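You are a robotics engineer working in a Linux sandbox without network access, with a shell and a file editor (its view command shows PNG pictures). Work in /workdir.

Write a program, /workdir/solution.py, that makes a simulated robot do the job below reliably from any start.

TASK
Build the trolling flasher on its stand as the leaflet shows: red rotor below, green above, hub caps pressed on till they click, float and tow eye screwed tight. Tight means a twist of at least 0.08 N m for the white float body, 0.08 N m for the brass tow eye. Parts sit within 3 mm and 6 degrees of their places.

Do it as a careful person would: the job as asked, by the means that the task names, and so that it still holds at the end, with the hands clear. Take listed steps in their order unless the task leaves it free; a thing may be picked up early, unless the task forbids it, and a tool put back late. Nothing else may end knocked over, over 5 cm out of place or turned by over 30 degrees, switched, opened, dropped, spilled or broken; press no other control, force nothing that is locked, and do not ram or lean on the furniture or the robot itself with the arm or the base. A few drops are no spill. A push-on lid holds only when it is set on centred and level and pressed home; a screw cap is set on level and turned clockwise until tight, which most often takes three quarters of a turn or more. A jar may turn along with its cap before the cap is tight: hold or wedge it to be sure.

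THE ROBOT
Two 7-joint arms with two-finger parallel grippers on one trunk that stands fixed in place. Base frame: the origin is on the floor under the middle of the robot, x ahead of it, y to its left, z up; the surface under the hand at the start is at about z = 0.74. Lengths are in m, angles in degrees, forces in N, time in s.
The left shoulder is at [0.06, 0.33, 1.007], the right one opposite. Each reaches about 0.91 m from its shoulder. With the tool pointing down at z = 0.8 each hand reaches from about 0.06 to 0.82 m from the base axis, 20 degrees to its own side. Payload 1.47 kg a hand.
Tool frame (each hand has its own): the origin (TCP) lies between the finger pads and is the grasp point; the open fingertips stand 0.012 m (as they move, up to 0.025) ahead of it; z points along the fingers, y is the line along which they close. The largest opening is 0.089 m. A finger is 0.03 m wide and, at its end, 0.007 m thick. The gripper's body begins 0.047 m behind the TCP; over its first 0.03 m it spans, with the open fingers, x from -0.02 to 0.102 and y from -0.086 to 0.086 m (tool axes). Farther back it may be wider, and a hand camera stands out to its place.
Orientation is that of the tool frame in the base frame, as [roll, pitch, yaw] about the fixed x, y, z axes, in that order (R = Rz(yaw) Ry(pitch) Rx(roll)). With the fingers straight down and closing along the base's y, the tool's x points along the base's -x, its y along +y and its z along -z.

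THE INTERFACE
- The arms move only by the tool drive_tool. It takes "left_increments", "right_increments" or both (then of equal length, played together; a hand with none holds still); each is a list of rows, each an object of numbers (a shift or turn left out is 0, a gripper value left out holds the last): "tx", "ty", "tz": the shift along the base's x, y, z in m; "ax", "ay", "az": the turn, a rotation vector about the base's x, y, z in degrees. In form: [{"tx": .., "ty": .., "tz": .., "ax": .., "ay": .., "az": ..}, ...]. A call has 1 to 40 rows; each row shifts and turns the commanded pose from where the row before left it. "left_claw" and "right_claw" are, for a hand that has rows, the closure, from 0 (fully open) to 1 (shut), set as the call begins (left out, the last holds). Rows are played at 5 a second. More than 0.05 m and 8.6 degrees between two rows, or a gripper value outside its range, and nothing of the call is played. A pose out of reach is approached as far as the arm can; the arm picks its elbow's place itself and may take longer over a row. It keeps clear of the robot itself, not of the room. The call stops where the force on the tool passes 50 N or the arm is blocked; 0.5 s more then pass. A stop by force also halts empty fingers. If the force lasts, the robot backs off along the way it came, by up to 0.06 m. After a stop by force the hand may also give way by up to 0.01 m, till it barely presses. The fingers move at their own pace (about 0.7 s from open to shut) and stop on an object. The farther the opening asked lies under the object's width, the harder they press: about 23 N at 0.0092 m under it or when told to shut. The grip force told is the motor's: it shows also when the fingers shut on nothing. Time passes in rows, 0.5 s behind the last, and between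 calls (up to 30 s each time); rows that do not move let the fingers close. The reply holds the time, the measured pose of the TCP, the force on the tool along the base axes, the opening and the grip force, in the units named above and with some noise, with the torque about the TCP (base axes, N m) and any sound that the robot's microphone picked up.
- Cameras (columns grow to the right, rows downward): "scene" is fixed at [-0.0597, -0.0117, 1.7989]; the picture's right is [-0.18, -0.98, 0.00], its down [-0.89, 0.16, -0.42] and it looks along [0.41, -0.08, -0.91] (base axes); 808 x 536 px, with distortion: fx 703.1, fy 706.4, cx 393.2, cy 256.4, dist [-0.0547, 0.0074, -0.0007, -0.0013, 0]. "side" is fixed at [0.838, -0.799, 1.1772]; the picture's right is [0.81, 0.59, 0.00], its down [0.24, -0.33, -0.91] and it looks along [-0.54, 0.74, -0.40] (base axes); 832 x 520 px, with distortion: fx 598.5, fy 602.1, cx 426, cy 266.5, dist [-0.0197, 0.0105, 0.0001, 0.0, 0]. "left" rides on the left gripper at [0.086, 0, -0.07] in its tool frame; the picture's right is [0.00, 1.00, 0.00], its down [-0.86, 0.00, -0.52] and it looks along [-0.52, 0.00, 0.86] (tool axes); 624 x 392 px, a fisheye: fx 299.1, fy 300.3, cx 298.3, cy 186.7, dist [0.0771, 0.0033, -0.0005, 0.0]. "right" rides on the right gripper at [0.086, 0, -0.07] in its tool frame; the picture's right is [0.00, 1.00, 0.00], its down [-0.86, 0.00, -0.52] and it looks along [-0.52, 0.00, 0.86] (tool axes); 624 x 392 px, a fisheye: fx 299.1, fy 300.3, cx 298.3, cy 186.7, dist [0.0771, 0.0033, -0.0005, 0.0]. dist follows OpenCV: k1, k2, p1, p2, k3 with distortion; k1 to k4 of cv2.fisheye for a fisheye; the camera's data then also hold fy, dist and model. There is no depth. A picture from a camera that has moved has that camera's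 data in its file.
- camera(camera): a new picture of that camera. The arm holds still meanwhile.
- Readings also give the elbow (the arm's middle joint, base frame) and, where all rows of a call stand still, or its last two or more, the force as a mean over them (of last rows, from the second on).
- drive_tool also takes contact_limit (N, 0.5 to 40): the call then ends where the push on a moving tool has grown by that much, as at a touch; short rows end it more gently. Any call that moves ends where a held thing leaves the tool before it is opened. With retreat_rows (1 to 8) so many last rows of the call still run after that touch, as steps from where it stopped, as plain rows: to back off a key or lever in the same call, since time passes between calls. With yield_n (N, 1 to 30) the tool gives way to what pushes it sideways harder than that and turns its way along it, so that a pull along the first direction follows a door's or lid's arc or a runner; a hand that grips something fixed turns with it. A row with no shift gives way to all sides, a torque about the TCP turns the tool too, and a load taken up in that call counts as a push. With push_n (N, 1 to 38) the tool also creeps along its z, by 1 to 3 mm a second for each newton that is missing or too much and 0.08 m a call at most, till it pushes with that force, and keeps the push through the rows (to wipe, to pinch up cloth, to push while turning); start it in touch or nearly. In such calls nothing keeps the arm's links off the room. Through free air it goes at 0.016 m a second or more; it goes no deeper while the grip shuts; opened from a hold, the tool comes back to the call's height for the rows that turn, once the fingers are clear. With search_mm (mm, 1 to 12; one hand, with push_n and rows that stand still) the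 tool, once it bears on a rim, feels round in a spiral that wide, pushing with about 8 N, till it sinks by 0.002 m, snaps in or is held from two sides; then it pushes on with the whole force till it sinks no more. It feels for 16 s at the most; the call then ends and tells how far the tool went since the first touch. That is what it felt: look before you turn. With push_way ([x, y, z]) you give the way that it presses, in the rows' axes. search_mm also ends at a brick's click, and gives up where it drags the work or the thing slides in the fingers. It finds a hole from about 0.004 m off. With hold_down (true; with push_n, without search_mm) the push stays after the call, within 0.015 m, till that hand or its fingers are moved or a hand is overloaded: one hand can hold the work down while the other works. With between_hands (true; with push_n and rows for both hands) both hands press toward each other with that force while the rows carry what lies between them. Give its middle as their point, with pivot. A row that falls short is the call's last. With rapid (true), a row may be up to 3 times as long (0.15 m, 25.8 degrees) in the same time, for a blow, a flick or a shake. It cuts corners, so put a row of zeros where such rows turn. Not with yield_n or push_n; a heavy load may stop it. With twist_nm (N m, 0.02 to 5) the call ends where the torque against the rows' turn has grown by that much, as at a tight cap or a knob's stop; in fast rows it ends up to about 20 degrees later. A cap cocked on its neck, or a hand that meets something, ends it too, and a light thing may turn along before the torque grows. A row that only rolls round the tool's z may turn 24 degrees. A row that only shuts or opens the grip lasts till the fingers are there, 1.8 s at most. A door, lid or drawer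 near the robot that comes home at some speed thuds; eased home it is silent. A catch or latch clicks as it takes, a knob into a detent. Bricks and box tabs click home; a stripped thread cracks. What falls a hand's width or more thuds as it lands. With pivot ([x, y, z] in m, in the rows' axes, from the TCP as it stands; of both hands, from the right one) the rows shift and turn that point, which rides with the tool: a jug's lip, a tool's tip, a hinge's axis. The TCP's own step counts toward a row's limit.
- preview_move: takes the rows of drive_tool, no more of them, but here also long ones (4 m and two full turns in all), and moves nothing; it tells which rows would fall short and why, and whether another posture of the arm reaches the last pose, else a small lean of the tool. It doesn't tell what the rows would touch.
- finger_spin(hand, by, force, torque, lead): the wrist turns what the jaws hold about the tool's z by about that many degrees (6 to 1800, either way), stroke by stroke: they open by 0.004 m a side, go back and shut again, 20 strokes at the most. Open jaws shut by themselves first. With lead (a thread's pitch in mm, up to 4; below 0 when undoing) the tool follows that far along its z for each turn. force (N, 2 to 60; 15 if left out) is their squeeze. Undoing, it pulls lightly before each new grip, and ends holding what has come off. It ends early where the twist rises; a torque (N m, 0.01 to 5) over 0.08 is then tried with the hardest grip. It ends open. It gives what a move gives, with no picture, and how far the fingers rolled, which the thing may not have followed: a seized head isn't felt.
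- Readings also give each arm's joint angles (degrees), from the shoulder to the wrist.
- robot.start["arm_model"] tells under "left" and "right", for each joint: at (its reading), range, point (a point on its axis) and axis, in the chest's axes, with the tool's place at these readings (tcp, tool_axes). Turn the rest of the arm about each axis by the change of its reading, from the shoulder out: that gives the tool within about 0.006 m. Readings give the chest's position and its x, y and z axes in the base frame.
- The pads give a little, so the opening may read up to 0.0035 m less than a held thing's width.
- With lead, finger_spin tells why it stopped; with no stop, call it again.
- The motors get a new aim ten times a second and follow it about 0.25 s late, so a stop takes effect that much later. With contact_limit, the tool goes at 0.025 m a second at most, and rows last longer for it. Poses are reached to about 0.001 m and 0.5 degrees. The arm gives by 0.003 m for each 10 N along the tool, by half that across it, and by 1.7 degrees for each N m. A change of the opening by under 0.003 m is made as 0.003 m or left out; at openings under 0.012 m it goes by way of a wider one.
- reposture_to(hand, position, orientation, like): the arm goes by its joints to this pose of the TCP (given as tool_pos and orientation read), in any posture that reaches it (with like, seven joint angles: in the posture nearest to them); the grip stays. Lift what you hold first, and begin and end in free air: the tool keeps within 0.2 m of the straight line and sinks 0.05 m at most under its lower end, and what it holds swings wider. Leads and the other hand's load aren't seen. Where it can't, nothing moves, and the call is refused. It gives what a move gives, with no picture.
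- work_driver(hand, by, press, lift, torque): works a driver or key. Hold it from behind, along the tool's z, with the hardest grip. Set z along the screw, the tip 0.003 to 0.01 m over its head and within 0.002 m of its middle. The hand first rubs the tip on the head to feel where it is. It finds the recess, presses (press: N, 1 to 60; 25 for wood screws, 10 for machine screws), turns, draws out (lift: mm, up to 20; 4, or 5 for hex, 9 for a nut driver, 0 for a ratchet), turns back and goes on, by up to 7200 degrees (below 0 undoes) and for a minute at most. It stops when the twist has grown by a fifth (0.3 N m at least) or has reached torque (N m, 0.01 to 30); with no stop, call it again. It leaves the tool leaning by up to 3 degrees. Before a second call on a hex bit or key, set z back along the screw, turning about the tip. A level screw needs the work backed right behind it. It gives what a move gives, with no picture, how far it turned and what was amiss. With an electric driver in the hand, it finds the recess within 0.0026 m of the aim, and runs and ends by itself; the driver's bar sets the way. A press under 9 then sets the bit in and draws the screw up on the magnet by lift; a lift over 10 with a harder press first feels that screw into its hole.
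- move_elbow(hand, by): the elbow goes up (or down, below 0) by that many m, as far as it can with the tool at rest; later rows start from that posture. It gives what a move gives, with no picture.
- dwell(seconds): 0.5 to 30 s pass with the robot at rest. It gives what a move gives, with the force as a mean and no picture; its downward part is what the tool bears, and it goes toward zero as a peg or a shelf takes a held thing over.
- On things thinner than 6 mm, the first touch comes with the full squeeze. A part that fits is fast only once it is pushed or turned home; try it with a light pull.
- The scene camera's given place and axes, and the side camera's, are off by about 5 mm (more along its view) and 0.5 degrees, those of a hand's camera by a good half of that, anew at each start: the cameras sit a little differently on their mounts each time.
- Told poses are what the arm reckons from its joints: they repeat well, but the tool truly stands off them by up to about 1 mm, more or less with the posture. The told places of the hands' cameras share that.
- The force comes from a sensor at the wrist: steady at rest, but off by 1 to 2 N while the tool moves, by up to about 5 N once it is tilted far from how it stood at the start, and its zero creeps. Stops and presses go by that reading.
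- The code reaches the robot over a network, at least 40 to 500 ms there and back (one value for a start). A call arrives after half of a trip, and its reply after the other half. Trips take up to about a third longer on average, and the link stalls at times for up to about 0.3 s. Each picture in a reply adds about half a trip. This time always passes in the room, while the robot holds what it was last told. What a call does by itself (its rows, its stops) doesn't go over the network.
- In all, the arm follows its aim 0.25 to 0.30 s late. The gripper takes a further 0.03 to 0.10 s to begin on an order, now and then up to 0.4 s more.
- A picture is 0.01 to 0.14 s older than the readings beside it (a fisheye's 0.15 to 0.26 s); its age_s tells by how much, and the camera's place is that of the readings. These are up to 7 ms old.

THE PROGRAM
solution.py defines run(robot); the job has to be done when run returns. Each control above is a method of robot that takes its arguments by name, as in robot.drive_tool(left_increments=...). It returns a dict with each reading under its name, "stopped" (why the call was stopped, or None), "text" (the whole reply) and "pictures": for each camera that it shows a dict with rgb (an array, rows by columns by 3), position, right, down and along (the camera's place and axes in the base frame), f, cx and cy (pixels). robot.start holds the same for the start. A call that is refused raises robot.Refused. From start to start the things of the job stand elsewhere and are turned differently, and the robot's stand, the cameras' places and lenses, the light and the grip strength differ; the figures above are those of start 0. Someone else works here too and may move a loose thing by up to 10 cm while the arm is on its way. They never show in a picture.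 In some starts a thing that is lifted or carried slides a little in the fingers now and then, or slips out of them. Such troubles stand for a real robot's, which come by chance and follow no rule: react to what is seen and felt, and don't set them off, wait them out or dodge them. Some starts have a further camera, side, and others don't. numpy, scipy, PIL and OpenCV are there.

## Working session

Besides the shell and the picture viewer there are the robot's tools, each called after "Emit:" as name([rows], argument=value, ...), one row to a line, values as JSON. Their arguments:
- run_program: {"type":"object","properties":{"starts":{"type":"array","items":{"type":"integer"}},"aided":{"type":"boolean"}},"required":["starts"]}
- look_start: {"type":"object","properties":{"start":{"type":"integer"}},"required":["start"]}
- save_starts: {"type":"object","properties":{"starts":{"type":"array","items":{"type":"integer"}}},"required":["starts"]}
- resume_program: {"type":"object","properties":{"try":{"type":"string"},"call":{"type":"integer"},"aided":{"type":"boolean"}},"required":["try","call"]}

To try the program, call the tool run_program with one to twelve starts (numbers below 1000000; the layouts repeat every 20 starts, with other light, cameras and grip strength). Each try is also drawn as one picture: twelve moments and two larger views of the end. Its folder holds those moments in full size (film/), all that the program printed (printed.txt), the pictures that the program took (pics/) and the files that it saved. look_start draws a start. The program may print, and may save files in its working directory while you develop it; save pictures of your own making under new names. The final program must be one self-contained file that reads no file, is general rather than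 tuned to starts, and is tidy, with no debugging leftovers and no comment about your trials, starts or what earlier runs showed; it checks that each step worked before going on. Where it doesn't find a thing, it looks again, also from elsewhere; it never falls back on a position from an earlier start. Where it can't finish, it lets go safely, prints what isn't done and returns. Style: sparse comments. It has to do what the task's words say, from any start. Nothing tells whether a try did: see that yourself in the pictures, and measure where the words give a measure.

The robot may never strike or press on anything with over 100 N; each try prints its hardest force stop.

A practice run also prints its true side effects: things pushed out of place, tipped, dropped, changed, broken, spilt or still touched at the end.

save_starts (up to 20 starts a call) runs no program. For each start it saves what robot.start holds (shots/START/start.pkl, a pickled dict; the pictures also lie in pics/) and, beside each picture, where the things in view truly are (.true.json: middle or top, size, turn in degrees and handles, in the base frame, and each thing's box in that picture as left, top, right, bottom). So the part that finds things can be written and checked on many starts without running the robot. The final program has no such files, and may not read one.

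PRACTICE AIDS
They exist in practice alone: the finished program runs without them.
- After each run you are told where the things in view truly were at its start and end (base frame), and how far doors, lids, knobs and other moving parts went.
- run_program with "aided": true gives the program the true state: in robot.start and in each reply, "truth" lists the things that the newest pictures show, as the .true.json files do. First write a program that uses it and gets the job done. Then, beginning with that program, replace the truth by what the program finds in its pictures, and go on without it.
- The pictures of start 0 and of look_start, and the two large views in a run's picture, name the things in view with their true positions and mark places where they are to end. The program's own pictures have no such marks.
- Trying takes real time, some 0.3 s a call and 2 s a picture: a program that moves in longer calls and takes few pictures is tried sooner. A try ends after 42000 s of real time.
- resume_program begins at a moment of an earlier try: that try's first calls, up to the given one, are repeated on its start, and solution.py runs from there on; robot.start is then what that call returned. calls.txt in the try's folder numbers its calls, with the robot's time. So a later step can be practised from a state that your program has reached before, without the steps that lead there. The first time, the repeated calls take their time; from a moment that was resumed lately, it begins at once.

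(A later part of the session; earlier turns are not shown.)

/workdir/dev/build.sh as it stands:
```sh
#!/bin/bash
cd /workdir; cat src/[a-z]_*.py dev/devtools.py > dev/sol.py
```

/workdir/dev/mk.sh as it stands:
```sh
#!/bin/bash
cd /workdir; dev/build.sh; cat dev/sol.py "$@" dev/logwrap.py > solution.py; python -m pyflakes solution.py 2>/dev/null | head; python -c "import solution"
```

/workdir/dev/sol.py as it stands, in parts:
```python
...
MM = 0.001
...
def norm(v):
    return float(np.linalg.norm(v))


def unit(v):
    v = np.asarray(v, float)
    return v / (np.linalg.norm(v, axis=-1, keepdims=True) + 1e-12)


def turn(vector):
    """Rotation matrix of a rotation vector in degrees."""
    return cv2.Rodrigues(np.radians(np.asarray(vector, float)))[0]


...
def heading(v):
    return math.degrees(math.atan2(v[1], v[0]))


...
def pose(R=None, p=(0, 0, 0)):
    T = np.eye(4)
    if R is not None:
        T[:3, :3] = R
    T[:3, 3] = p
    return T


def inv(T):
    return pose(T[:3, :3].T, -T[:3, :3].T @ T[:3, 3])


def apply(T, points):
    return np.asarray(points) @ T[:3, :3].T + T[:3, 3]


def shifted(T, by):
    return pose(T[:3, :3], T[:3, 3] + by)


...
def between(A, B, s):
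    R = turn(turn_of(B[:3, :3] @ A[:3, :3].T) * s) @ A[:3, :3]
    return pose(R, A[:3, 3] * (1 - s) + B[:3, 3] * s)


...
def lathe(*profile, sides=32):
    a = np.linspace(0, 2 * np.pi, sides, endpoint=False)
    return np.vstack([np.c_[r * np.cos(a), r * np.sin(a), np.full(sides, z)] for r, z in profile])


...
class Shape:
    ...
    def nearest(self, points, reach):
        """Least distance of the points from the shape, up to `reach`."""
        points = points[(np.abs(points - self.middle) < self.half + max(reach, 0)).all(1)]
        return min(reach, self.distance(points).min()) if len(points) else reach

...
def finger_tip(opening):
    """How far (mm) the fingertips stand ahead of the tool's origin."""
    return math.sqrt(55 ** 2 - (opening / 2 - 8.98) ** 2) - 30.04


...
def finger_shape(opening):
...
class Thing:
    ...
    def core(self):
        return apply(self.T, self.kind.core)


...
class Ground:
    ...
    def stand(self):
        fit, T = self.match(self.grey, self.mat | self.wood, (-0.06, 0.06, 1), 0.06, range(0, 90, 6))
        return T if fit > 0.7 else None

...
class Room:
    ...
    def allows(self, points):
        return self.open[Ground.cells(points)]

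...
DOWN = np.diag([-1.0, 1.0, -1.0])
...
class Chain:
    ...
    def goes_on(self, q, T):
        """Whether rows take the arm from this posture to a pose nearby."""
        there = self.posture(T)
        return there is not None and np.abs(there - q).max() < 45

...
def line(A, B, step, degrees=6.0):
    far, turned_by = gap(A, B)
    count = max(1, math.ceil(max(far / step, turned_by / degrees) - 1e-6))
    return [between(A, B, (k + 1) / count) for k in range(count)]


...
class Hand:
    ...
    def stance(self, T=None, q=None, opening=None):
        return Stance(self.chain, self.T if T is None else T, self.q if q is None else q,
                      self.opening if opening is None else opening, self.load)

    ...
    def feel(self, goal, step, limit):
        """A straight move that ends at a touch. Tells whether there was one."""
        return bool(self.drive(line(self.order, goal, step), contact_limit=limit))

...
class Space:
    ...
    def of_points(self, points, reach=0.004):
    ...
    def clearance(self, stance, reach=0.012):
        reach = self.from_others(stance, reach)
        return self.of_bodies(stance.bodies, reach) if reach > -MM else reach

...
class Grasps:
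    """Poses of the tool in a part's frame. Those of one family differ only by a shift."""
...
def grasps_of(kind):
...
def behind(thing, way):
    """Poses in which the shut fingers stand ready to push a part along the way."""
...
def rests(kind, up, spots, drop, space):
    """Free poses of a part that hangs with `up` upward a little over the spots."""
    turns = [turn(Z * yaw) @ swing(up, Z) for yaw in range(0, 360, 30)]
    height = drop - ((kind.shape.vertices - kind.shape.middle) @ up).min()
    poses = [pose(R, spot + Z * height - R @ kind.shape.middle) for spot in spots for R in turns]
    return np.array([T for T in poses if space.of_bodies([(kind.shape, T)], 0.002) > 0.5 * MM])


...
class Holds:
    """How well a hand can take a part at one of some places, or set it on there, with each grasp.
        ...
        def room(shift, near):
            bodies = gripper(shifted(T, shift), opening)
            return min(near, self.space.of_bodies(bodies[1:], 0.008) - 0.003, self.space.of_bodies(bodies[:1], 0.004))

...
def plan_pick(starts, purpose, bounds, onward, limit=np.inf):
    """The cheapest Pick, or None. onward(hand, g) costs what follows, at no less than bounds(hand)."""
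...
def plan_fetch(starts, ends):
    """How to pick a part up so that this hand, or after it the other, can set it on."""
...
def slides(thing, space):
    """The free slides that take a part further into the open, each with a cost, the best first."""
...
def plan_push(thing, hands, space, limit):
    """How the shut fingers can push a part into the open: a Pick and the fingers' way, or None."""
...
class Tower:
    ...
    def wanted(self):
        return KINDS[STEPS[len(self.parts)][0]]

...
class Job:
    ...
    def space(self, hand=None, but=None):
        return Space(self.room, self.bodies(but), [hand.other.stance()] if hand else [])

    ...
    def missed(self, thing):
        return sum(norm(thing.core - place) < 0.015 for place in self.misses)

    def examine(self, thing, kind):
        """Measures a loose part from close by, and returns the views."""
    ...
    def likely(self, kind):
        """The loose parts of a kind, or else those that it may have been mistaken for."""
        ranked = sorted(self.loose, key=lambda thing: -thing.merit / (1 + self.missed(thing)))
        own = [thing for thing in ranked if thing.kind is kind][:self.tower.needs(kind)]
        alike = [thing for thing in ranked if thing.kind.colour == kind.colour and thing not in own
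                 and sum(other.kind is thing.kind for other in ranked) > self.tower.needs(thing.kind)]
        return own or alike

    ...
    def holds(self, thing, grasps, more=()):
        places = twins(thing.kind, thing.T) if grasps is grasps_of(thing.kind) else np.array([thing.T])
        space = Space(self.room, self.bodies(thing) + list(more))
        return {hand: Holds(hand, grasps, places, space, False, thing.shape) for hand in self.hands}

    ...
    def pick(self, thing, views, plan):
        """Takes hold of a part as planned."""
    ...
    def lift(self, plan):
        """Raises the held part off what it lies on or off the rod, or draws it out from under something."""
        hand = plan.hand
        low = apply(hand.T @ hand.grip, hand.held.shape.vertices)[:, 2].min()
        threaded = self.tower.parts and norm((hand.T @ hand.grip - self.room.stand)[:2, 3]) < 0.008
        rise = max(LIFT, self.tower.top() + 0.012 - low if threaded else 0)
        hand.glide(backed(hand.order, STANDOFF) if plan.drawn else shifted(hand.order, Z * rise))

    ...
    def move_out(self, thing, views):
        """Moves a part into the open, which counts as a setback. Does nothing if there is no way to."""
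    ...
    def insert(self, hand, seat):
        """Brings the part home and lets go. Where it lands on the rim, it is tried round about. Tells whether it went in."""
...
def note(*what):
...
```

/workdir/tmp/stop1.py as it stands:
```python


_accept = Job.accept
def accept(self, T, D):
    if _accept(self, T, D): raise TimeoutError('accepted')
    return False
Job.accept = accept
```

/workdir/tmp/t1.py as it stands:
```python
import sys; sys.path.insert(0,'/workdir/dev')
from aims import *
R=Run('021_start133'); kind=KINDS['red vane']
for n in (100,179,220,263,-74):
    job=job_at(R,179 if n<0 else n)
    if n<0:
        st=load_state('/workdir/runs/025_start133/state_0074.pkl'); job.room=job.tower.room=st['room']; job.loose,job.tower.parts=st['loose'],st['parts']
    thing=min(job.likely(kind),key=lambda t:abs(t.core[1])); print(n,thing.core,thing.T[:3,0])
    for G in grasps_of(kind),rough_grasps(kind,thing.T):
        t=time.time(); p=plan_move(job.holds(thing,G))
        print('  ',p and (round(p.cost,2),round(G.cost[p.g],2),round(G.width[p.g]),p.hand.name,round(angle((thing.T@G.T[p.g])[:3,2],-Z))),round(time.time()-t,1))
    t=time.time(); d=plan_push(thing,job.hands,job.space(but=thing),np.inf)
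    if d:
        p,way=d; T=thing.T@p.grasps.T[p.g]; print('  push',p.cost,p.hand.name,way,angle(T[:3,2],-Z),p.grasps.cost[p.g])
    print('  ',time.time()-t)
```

```bash
cd /workdir; grep -E "step 1[2-5]|plan|SETB|put down|examined|urgent|push" tmp/mock19/notes.txt | awk -F'[][ ]' '$2>440 && $2<615' | cut -c1-170; ls runs | grep -E "start(19|119|139)$"
```

```text
[448 t661 c71] ======== step 13 green vane []
[455 t669 c73] examined green vane free 1221.87 moved [0.16 0.04 0.09] tilt 42.19 42.04 1.0 0.82
[455 t669 c73] no plan
[460 t674 c74] examined green vane free 1152.69 moved [0.01 0.06 0.14] tilt 36.83 37.2 0.95 0.87
[460 t674 c74] no plan
[460 t674 c80] plan 2.67 right width 23.76 q 2.42 lean 0.0 move rough
[470 t690 c81] put down [ 0.44 -0.43 0.75] up [0.06 0.67 0.74] drop 1.0 [ 0.08 -0.24 -0.85]
[472 t693 c81] SETBACK Setback the green vane had to be moved into the open
[472 t693 c81] ======== step 13 green vane []
[476 t698 c83] examined green vane free 1460.31 moved [ 0.16 -0.8 -0.11] tilt 42.04 42.06 0.99 0.89
[476 t698 c83] no plan
[481 t704 c84] examined green vane free 1100.37 moved [ 0.08 -0.1 -0.2 ] tilt 37.2 37.12 0.92 0.71
[481 t704 c84] no plan
[481 t704 c85] plan 2.38 right width 24.26 q 2.22 lean 0.0 move rough
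[490 t719 c86] put down [ 0.45 -0.41 0.75] up [0.06 0.67 0.74] drop 1.0 [ 0.15 -0.16 -0.37]
[492 t721 c86] SETBACK Setback the green vane had to be moved into the open
[492 t721 c86] ======== step 13 green vane []
[498 t727 c88] examined green vane free 1431.1 moved [-0.2 -0.03 -0.53] tilt 42.06 42.79 0.99 0.88
[498 t727 c88] plan 3.82 right width 12 q 1.76 lean 44.88 set model
[507 t741 c88] ======== step 13 green vane ['right']
[521 t760 c90] ======== step 14 green vane []
[528 t768 c91] examined green vane free 1147.47 moved [-0.12 0.04 0.03] tilt 37.12 36.96 0.92 0.76
[528 t768 c91] no plan
[528 t768 c91] plan 3.57 left width 18.59 q 1.97 lean 22.0 move rough
[542 t793 c93] put down [0.37 0.37 0.76] up [-0.01 0.86 0.52] drop 1.0 [ 0.17 0.17 -1.13]
[544 t796 c93] SETBACK Setback the green vane had to be moved into the open
[544 t796 c93] ======== step 14 green vane []
[548 t800 c96] examined green vane free 1349.97 moved [ 0. -0.41 -0.13] tilt 58.95 58.19 0.99 0.83
[548 t800 c96] no plan
[548 t800 c99] plan 1.22 left width 18.58 q 1.13 lean 0.0 move rough
[557 t813 c100] put down [0.36 0.35 0.76] up [-0.01 0.85 0.53] drop 1.0 [ 0.34 0.99 -0.95]
[559 t815 c100] SETBACK Setback the green vane had to be moved into the open
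[559 t815 c100] ======== step 14 green vane []
[563 t820 c102] examined green vane free 1356.05 moved [-0.21 -0.54 -0.32] tilt 58.19 58.3 0.99 0.83
[563 t820 c103] no plan
[563 t820 c106] plan 1.22 left width 18.58 q 1.14 lean 0.0 move rough
[572 t834 c106] put down [0.36 0.39 0.76] up [-0.01 0.85 0.53] drop 1.0 [ 0.06 0.02 -1.23]
[574 t836 c106] SETBACK Setback the green vane had to be moved into the open
[574 t836 c106] ======== step 14 green vane []
[578 t841 c109] examined green vane free 1224.6 moved [ 0.01 -0.04 -0.03] tilt 58.3 58.21 0.99 0.82
[578 t841 c110] no plan
[578 t841 c110] plan 1.3 left width 18.58 q 1.14 lean 0.0 move rough
[588 t858 c111] put down [0.35 0.4 0.76] up [0. 0. 1.] drop 1.0 [-0.25 0.2 -0.62]
[590 t861 c111] SETBACK Setback the green vane had to be moved into the open
[590 t861 c111] ======== step 14 green vane []
[595 t868 c114] examined green vane free 1391.15 moved [-0.04 0.03 -0.58] tilt 0.0 0.45 0.99 0.87
[595 t868 c114] plan 1.87 left width 12 q 1.31 lean 20.11 set model
[602 t877 c114] ======== step 14 green vane ['left']
[611 t890 c115] ======== step 15 green cap []
006_start19
015_start119
```

```bash
cd /workdir && cat > tmp/ed.py <<'E'
import sys; sys.path.insert(0,'/workdir/dev'); from sub import sub,between
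sub('j','np.outer((0.015, 0.03, 0.05), turn(Z * yaw) @ X)','np.outer((0.015, 0.03, 0.055, 0.08), turn(Z * yaw) @ X)')
sub('j','''def slides(thing, space):
    """The free slides that take a part further into the open, each with a cost, the best first."""''','''def slides(thing, space, last):
    """The free slides that take a part further into the open, the best first. Undoing the last one costs more."""''')
sub('j','found.append((1 / (1 + 6 * gain), way))','found.append((2 / (1 + 4 * gain) + 4 * max(0, -unit(way) @ unit(last)), way))')
sub('j','def plan_push(thing, hands, space, limit):','def plan_push(thing, hands, space, last, limit):')
sub('j','''    for cost, way in slides(thing, space):
''','''    for cost, way in slides(thing, space, last):
        if cost + 2.5 > limit:
            break
''')
sub('l','self.space(but=thing), plan.cost if plan else np.inf)','self.space(but=thing), self.pushed, plan.cost if plan else np.inf)')
sub('l','self.setbacks, self.since, self.misses, self.fastened = 0, 0, [], False','self.setbacks, self.since, self.misses, self.fastened, self.pushed = 0, 0, [], False, np.zeros(3)')
sub('l','''        hand.feel(shifted(hand.order, way), 0.004, 3)
''','''        self.pushed = way
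        hand.feel(shifted(hand.order, way), 0.004, 5)
''')
sub('l',"""        if self.tower.wanted.sort != 'vane':
            return []
        vanes""","""        if self.tower.wanted.sort != 'vane' or self.setbacks > 3:
            return []
        vanes""")
between('l','''        for thing in urgent + self.likely(kind):''','''        for thing, views in hemmed:''','''        for thing in urgent + [thing for thing in self.likely(kind) if thing not in urgent]:
            views = self.examine(thing, thing.kind if thing in urgent else kind)
            plan = thing.kind is kind and self.missed(thing) % 4 < 3 and plan_fetch(self.holds(thing, grasps_of(kind)), ends)
            if plan:
                self.pick(thing, views, plan)
                return self.lift(plan)
            note('no plan')
            if thing in urgent:
                self.move_out(thing, views)
            elif thing.kind is kind:
                hemmed.append((thing, views))
''')
E
python tmp/ed.py; sed -i 's/job.space(but=thing),np.inf)/job.space(but=thing),np.zeros(3),np.inf)/' tmp/t1.py; dev/mk.sh tmp/stop1.py; export OMP_NUM_THREADS=1; python tmp/t1.py
```

```text
100 [0.423 0.104 0.755] [ 0.997 -0.06  -0.052]
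   None 0.1
   (np.float64(3.11), np.float64(2.76), 19, 'left', 22) 0.1
   3.411120891571045
179 [0.423 0.105 0.754] [ 0.997 -0.062 -0.047]
   None 0.1
   (np.float64(6.78), np.float64(4.65), 58, 'right', 22) 0.7
   2.408379554748535
220 [0.435 0.08  0.749] [ 0.965 -0.25   0.082]
   None 0.3
   (np.float64(6.43), np.float64(2.19), 21, 'left', 22) 3.2
  push 5.228004309322607 left [0.03  0.017 0.   ] 39.999999999999986 2.8599999999846664
   4.3100175857543945
263 [0.443 0.076 0.75 ] [ 0.97  -0.227  0.092]
   None 0.3
   (np.float64(7.75), np.float64(2.95), 22, 'right', 22) 4.5
  push 5.4130472777415894 left [0.03  0.017 0.   ] 40.000000000000014 2.8599999999846664
   5.4692442417144775
-74 [0.447 0.072 0.749] [ 0.968  0.252 -0.004]
   (np.float64(6.26), np.float64(2.06), 8, 'left', 37) 1.3
   None 5.0
  push 6.144427460219379 left [0.019 0.005 0.   ] 55.00000000000001 2.919999999965333
   6.697490453720093
```

Emit:
resume_program(try="021_start133", call=263)

```text
start 133: the program ran to its end; ended at 923 s after 253 calls; force stops 0; side effects: none; picture: runs/027_start133/film.png
truly, at the start (base frame, m): rigging stand middle [0.455, -0.002, 0.756], turned -90.0 degrees; yellow keel weight middle [0.353, 0.078, 0.783], turned -49.0 degrees; pink spacer bead middle [0.424, 0.39, 0.746], turned 8.0 degrees; pink spacer bead middle [0.31, 0.145, 0.758], turned -90.0 degrees; pink spacer bead middle [0.31, -0.205, 0.758], turned -90.0 degrees; red rotor hub middle [0.267, 0.211, 0.762], turned -12.0 degrees; red leaf vane middle [0.457, 0.333, 0.766], turned 0.0 degrees; red leaf vane middle [0.457, 0.271, 0.766], turned 0.0 degrees; red leaf vane middle [0.457, 0.209, 0.766], turned 0.0 degrees; red leaf vane middle [0.458, 0.101, 0.75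], turned -3.0 degrees; green rotor hub middle [0.256, -0.441, 0.759], turned 45.0 degrees; green leaf vane middle [0.457, -0.207, 0.766], turned 0.0 degrees; green leaf vane middle [0.457, -0.269, 0.766], turned 0.0 degrees; green leaf vane middle [0.508, -0.365, 0.765], turned -175.0 degrees; green leaf vane middle [0.343, -0.4, 0.762], turned -89.0 degrees; red hub cap middle [0.34, 0.254, 0.757], turned -90.0 degrees
truly, at the end (base frame, m): rigging stand middle [0.454, -0.002, 0.756], turned -89.0 degrees; yellow keel weight middle [0.454, -0.003, 0.799], turned -89.0 degrees; pink spacer bead middle [0.455, -0.003, 0.794], turned -67.0 degrees; pink spacer bead middle [0.297, 0.159, 0.758], turned -92.0 degrees; pink spacer bead middle [0.31, -0.205, 0.758], turned -90.0 degrees; red rotor hub middle [0.454, -0.003, 0.812], turned 1.0 degrees; red leaf vane middle [0.507, -0.003, 0.814], turned 0.0 degrees; red leaf vane middle [0.4, -0.003, 0.814], turned -180.0 degrees; red leaf vane middle [0.453, 0.051, 0.814], turned 91.0 degrees; red leaf vane middle [0.533, 0.053, 0.75], turned -36.0 degrees; green rotor hub middle [0.256, -0.441, 0.759], turned 45.0 degrees; green leaf vane middle [0.457, -0.207, 0.766], turned 0.0 degrees; green leaf vane middle [0.457, -0.269, 0.766], turned 0.0 degrees; green leaf vane middle [0.508, -0.365, 0.765], turned -175.0 degrees; green leaf vane middle [0.343, -0.4, 0.762], turned -89.0 degrees; red hub cap middle [0.333, 0.265, 0.757], turned -93.0 degrees
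Not done: red vane, red cap, float, bead, green hub, green vane, green vane, green vane, green vane, green cap, bead, eye (the fingers missed the red vane)
cpu 228 calls 253 MB 296
```

```bash
cd /workdir; cut -c1-170 runs/027_start133/notes.txt | grep -v "^ " | grep -v "making way\|=====" | cut -c1-150
```

```text
[1 t389 c2] urgent [('red vane', array([0.44, 0.08, 0.75]))]
[6 t399 c4] examined red vane free 961.66 moved [-0.47 0.16 -1.7 ] tilt 74.52 73.82 0.89 0.71
[6 t399 c4] no plan
[6 t399 c20] push 5.58 left lean 40.0 way [19.32 5.18 0. ] from [-35.7 1.83 22.97]
[10 t424 c20] last look [-0.59 0.06 -0.89] 0.43 0.96 0.73
[12 t428 c21] behind [-0.05 1.24 -0.15] [ 0. -0.1 -0.2]
[13 t430 c21] pushed [19.05 5.74 -0.05] [ 0.1 -0.2 -0.2]
[15 t432 c21] SETBACK Lost the red vane had to be pushed into the open
[42 t458 c38] survey [ 0.45 -0. ] 90.4 [('red cap', [334, 266, 754], 0, 1900), ('red vane', [451, 75, 749], 74, 943), ('green cap', [340, -314, 754], 
[42 t458 c38] urgent [('red vane', array([0.45, 0.08, 0.75]))]
[48 t484 c41] examined red vane free 848.88 moved [ 0.63 -0.86 -1.51] tilt 74.19 76.55 0.86 0.4
[48 t484 c41] no plan
[48 t484 c56] push 6.52 left lean 55.0 way [19.32 5.18 0. ] from [-30.25 12.44 19.82]
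[52 t507 c56] last look [-0.4 0.82 1. ] 3.17 0.92 0.71
[54 t511 c56] behind [-0.38 0.31 -0.47] [ 0. 0.1 -0.3]
[55 t513 c56] pushed [19.12 5.71 -0.67] [-0.1 -0.1 -0.4]
[57 t515 c56] SETBACK Lost the red vane had to be pushed into the open
[85 t547 c74] survey [ 0.45 -0. ] 90.4 [('red cap', [334, 265, 754], 0, 1651), ('red vane', [460, 74, 749], 73, 832), ('green cap', [340, -314, 754], 
[90 t573 c78] examined red vane free 985.91 moved [ 0.34 1.17 -0.47] tilt 73.13 74.23 0.89 0.55
[90 t573 c78] no plan
[90 t573 c92] push 6.13 left lean 40.0 way [20. 0. 0.] from [-37.01 11.01 23.07]
[94 t596 c93] last look [ 0.24 -0.64 0.53] 0.94 0.91 0.74
[96 t601 c93] behind [ 0.26 -0.75 0.06] [-0.1 -0.2 -0.4]
[97 t603 c93] pushed [20.46 -0.25 -0.14] [-0.5 -0.1 -0.4]
[99 t604 c93] SETBACK Lost the red vane had to be pushed into the open
[126 t635 c112] survey [ 0.45 -0. ] 90.4 [('red cap', [333, 265, 754], 0, 1656), ('red vane', [467, 73, 750], 81, 779), ('green cap', [340, -313, 754]
[131 t660 c115] examined red vane free 813.35 moved [ 0.83 0.29 -1.6 ] tilt 81.46 82.07 0.85 0.3
[131 t660 c116] no plan
[131 t660 c133] push 8.51 left lean 55.0 way [20. 0. 0.] from [-23. 19.84 20.04]
[134 t684 c133] last look [ 0.09 -0.31 -1.22] 0.41 0.91 0.73
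[136 t688 c133] behind [-0.05 -0.06 0.07] [-0.7 0.2 -0.3]
[137 t690 c133] pushed [19.85 0.74 -0.03] [-0.5 -0.1 -0.1]
[139 t692 c133] SETBACK Lost the red vane had to be pushed into the open
[166 t720 c153] survey [ 0.45 -0. ] 90.4 [('red cap', [333, 266, 754], 0, 1872), ('red vane', [481, 72, 749], 73, 1040), ('green cap', [340, -314, 754
[171 t746 c156] examined red vane free 1114.66 moved [-0.31 0.9 -0.23] tilt 72.8 73.2 0.93 0.61
[171 t746 c156] no plan
[171 t746 c171] SETBACK Lost there is no red vane to be had
[196 t789 c192] survey [ 0.45 -0. ] 90.4 [('red cap', [334, 265, 754], 0, 1673), ('red vane', [481, 73, 750], 73, 1112), ('green cap', [340, -313, 754
[201 t816 c195] examined red vane free 1107.37 moved [ 0.55 0.85 -0.8 ] tilt 72.95 73.05 0.93 0.67
[201 t816 c195] no plan
[201 t816 c206] plan 8.97 left width 68.84 q 4.73 lean 22.0 move rough DRAWN
[205 t840 c207] last look [-0.88 -0.61 -0.81] 1.3 0.97 0.65
[207 t844 c207] at grasp [0.2 0.97 0.44] [-0.9 0.4 0. ] gape 4.5
[208 t845 c207] shut 0.0 of 68.84 [ 8.1 -2.3 13.9] 22.6
[210 t848 c207] SETBACK Lost the fingers missed the red vane
[237 t880 c225] survey [ 0.45 -0. ] 90.4 [('red cap', [334, 265, 754], 0, 1665), ('red vane', [517, 73, 748], 73, 907), ('green cap', [340, -313, 754]
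[242 t903 c226] examined red vane free 1167.98 moved [-0.72 0.28 -1.02] tilt 72.92 73.56 0.95 0.63
[242 t903 c227] no plan
[242 t903 c228] plan 3.67 left width 18.96 q 3.42 lean 0.0 move rough
[246 t911 c228] last look [ 0.75 -0.74 1.51] 0.31 0.96 0.77
[248 t915 c228] at grasp [-0.12 0.26 -0.78] [-0.7 -0.1 0. ] gape 4.5
[249 t916 c228] shut 0.0 of 18.96 [-0.2 0.4 1.1] 21.9
[251 t919 c228] SETBACK Lost the fingers missed the red vane
```

```bash
cd /workdir && cat > tmp/ed.py <<'E'
import sys; sys.path.insert(0,'/workdir/dev'); from sub import sub,between
between('j','def behind(thing, way):','def rests(kind','''def behind(thing, way):
    """Poses in which the shut fingers stand ready to push a part along the way."""
    cloud, rows, F = apply(thing.T, thing.shape.cloud), [], turn(Z * heading(way))
    foot, backs = np.r_[thing.core[:2], cloud[:, 2].min() + 0.003], np.outer(np.arange(0.008, 0.11, 0.003), -F[:, 0])
    leans = [0 * Z] + [turn(Z * yaw) @ X * lean for yaw in range(0, 360, 45) for lean in (20, 40, 55)]
    for family, (lean, roll) in enumerate(itertools.product(leans, range(0, 360, 90))):
        R = F @ turn(lean) @ DOWN @ turn(Z * roll)
        for aside in (0, -0.008, 0.008) if roll % 180 else (0,):
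            G = pose(R, foot + aside * F[:, 1] + (Z * (np.abs(R[2, :2]) @ (13.3, 7.2)) - R[:, 2] * finger_tip(0)) * MM)
            near = [finger_shape(0).nearest(apply(inv(G), cloud - back), 0.004) < 0.004 for back in backs]
            back = backs[min(np.flatnonzero(near).max(initial=0) + 1, len(backs) - 1)]
            rows.append((inv(thing.T) @ shifted(G, back), 0, 2.3 + 20 * (norm(back) + abs(aside)), False, family))
    return Grasps(rows)


''')
between('j','def slides(thing, space, last):','# The grasp and the stroke','''def slides(thing, space, last):
    """The slides that take a part's core further into the open, the best first. Undoing the last one costs more."""
    around, found = np.vstack([lathe((radius, 0), sides=16) for radius in (0.02, 0.035, 0.05)]), []

    def room_at(point):
        free = (space.of_points(point + around) > MM) & space.room.allows(point + around)
        return free.mean() + 8 * min(norm((point - space.room.stand[:3, 3])[:2]), 0.18) + 20 * min(point[0], 0.3)

    for yaw in range(0, 360, 15):
        for way in np.outer((0.015, 0.03, 0.055, 0.08), turn(Z * yaw) @ X):
            if space.of_points(thing.core + way + lathe((0.008, 0), sides=12)).min() < MM:
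                break
            gain = room_at(thing.core + way) - room_at(thing.core)
            if gain > 0.03:
                found.append((2 / (1 + 4 * gain) + 0.02 / norm(way) + 4 * max(0, -unit(way) @ unit(last)), way))
    return sorted(found, key=lambda slide: slide[0])


def plan_push(thing, hands, space, last, limit):
    """How the shut fingers can push a part into the open: a Pick and the fingers' way, or None."""
    best = None

    @functools.cache
    def starts(yaw):
        grasps = behind(thing, turn(Z * yaw) @ X)
        return {hand: Holds(hand, grasps, np.array([thing.T]), space, False) for hand in hands}

    for cost, way in slides(thing, space, last):
        if cost + 2.5 > limit:
            break
        ready, way = starts(round(heading(way))), way + 0.008 * unit(way)

        def onward(hand, g):
            grasps = ready[hand].grasps
            T, q = thing.T @ grasps.T[g], ready[hand].q[0, grasps.family[g]]
            return hand.chain.goes_on(q, shifted(T, way)) and all(
                space.clearance(hand.stance(S, q, 0), 0.003) > 0.002 for S in line(T, shifted(T, way), 0.008)) and (cost,)

        plan = plan_pick(ready, 'push', lambda _: cost, onward, limit)
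        if plan:
            best, limit = (plan, way), plan.cost
    return best


''')
E
python tmp/ed.py; dev/build.sh; export OMP_NUM_THREADS=1; python tmp/t1.py
```

```text
100 [0.423 0.104 0.755] [ 0.997 -0.06  -0.052]
   None 0.2
   (np.float64(3.11), np.float64(2.76), 19, 'left', 22) 0.3
  push 5.714008232388965 right [0.063 0.    0.   ] 40.000000000000014 2.92
   10.904338121414185
179 [0.423 0.105 0.754] [ 0.997 -0.062 -0.047]
   None 0.1
   (np.float64(6.78), np.float64(4.65), 58, 'right', 22) 0.8
  push 9.520849942825468 right [-0.037  0.01   0.   ] 40.00000000000002 4.359999999999999
   5.654307842254639
220 [0.435 0.08  0.749] [ 0.965 -0.25   0.082]
   None 0.4
   (np.float64(6.43), np.float64(2.19), 21, 'left', 22) 3.8
  push 5.409656899026272 left [-0.063  0.     0.   ] 39.99999999999999 2.9799999999999995
   6.204592704772949
263 [0.443 0.076 0.75 ] [ 0.97  -0.227  0.092]
   None 0.4
   (np.float64(7.75), np.float64(2.95), 22, 'right', 22) 5.5
  push 4.820602872064995 left [0.061 0.016 0.   ] 40.00000000000002 2.86
   6.746134996414185
-74 [0.447 0.072 0.749] [ 0.968  0.252 -0.004]
   (np.float64(6.26), np.float64(2.06), 8, 'left', 37) 1.6
   None 6.6
  push 4.484377242490167 left [0.076 0.044 0.   ] 40.00000000000001 2.86
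   4.7748095989227295
```

```bash
cd /workdir; ls; ls tmp | head -80; cat tmp/resume.txt; wc -l src/*; ls runs | tail -20
```

```text
dev
old
pics
runs
shots
solution.py
src
start0
tmp
a.jpg
a.png
aims_a1.pkl
aims_a2.pkl
aims_b1.pkl
aims_b2.pkl
all_0.txt
all_1.txt
all_plain.txt
all_trouble.txt
b.png
b1.py
b2.py
b3.py
b4.py
ba.py
ba003.pkl
beads0.pkl
beads1.pkl
beadsb0.pkl
beadsb1.pkl
bg.sh
bg2.sh
c.png
c1.py
c2.py
c3.py
c4.py
c5.py
d1.py
d2.py
d3.py
d4.py
d5.py
d6.py
d7.py
e1.py
e2.py
e3.py
e4.py
e5.py
ed.py
f1.py
f2.py
f3.py
f4.py
f5.py
final.py
g1.py
h1.py
h19.py
held
hem
k1.py
k2.py
k3.py
l1.py
l2.py
leaf.png
leaf.py
load.txt
m.jpg
m.py
m0.png
m1.jpg
m1.txt
m12.png
m16.png
m2.txt
m4.png
m8.png
ma.txt
mb.txt
mc1.py
mc2.py
mc3.py
mc_a.txt
mc_b.txt
mc_c.txt
mo_a.txt
021_start133 263
   108 src/a_geom.py
    93 src/b_shape.py
    91 src/c_parts.py
   206 src/d_view.py
    65 src/e_fit.py
   273 src/f_find.py
   136 src/g_room.py
   111 src/h_arm.py
   427 src/i_hand.py
   436 src/j_plan.py
   102 src/k_tower.py
   772 src/l_job.py
  2820 total
018_start138
019_start120
019_start121
019_start122
019_start124
019_start125
019_start126
020_start120
021_start128
021_start129
021_start130
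021_start133
021_start134
021_start140
022_start133
023_start133
024_start133
025_start133
026_start133
027_start133
```

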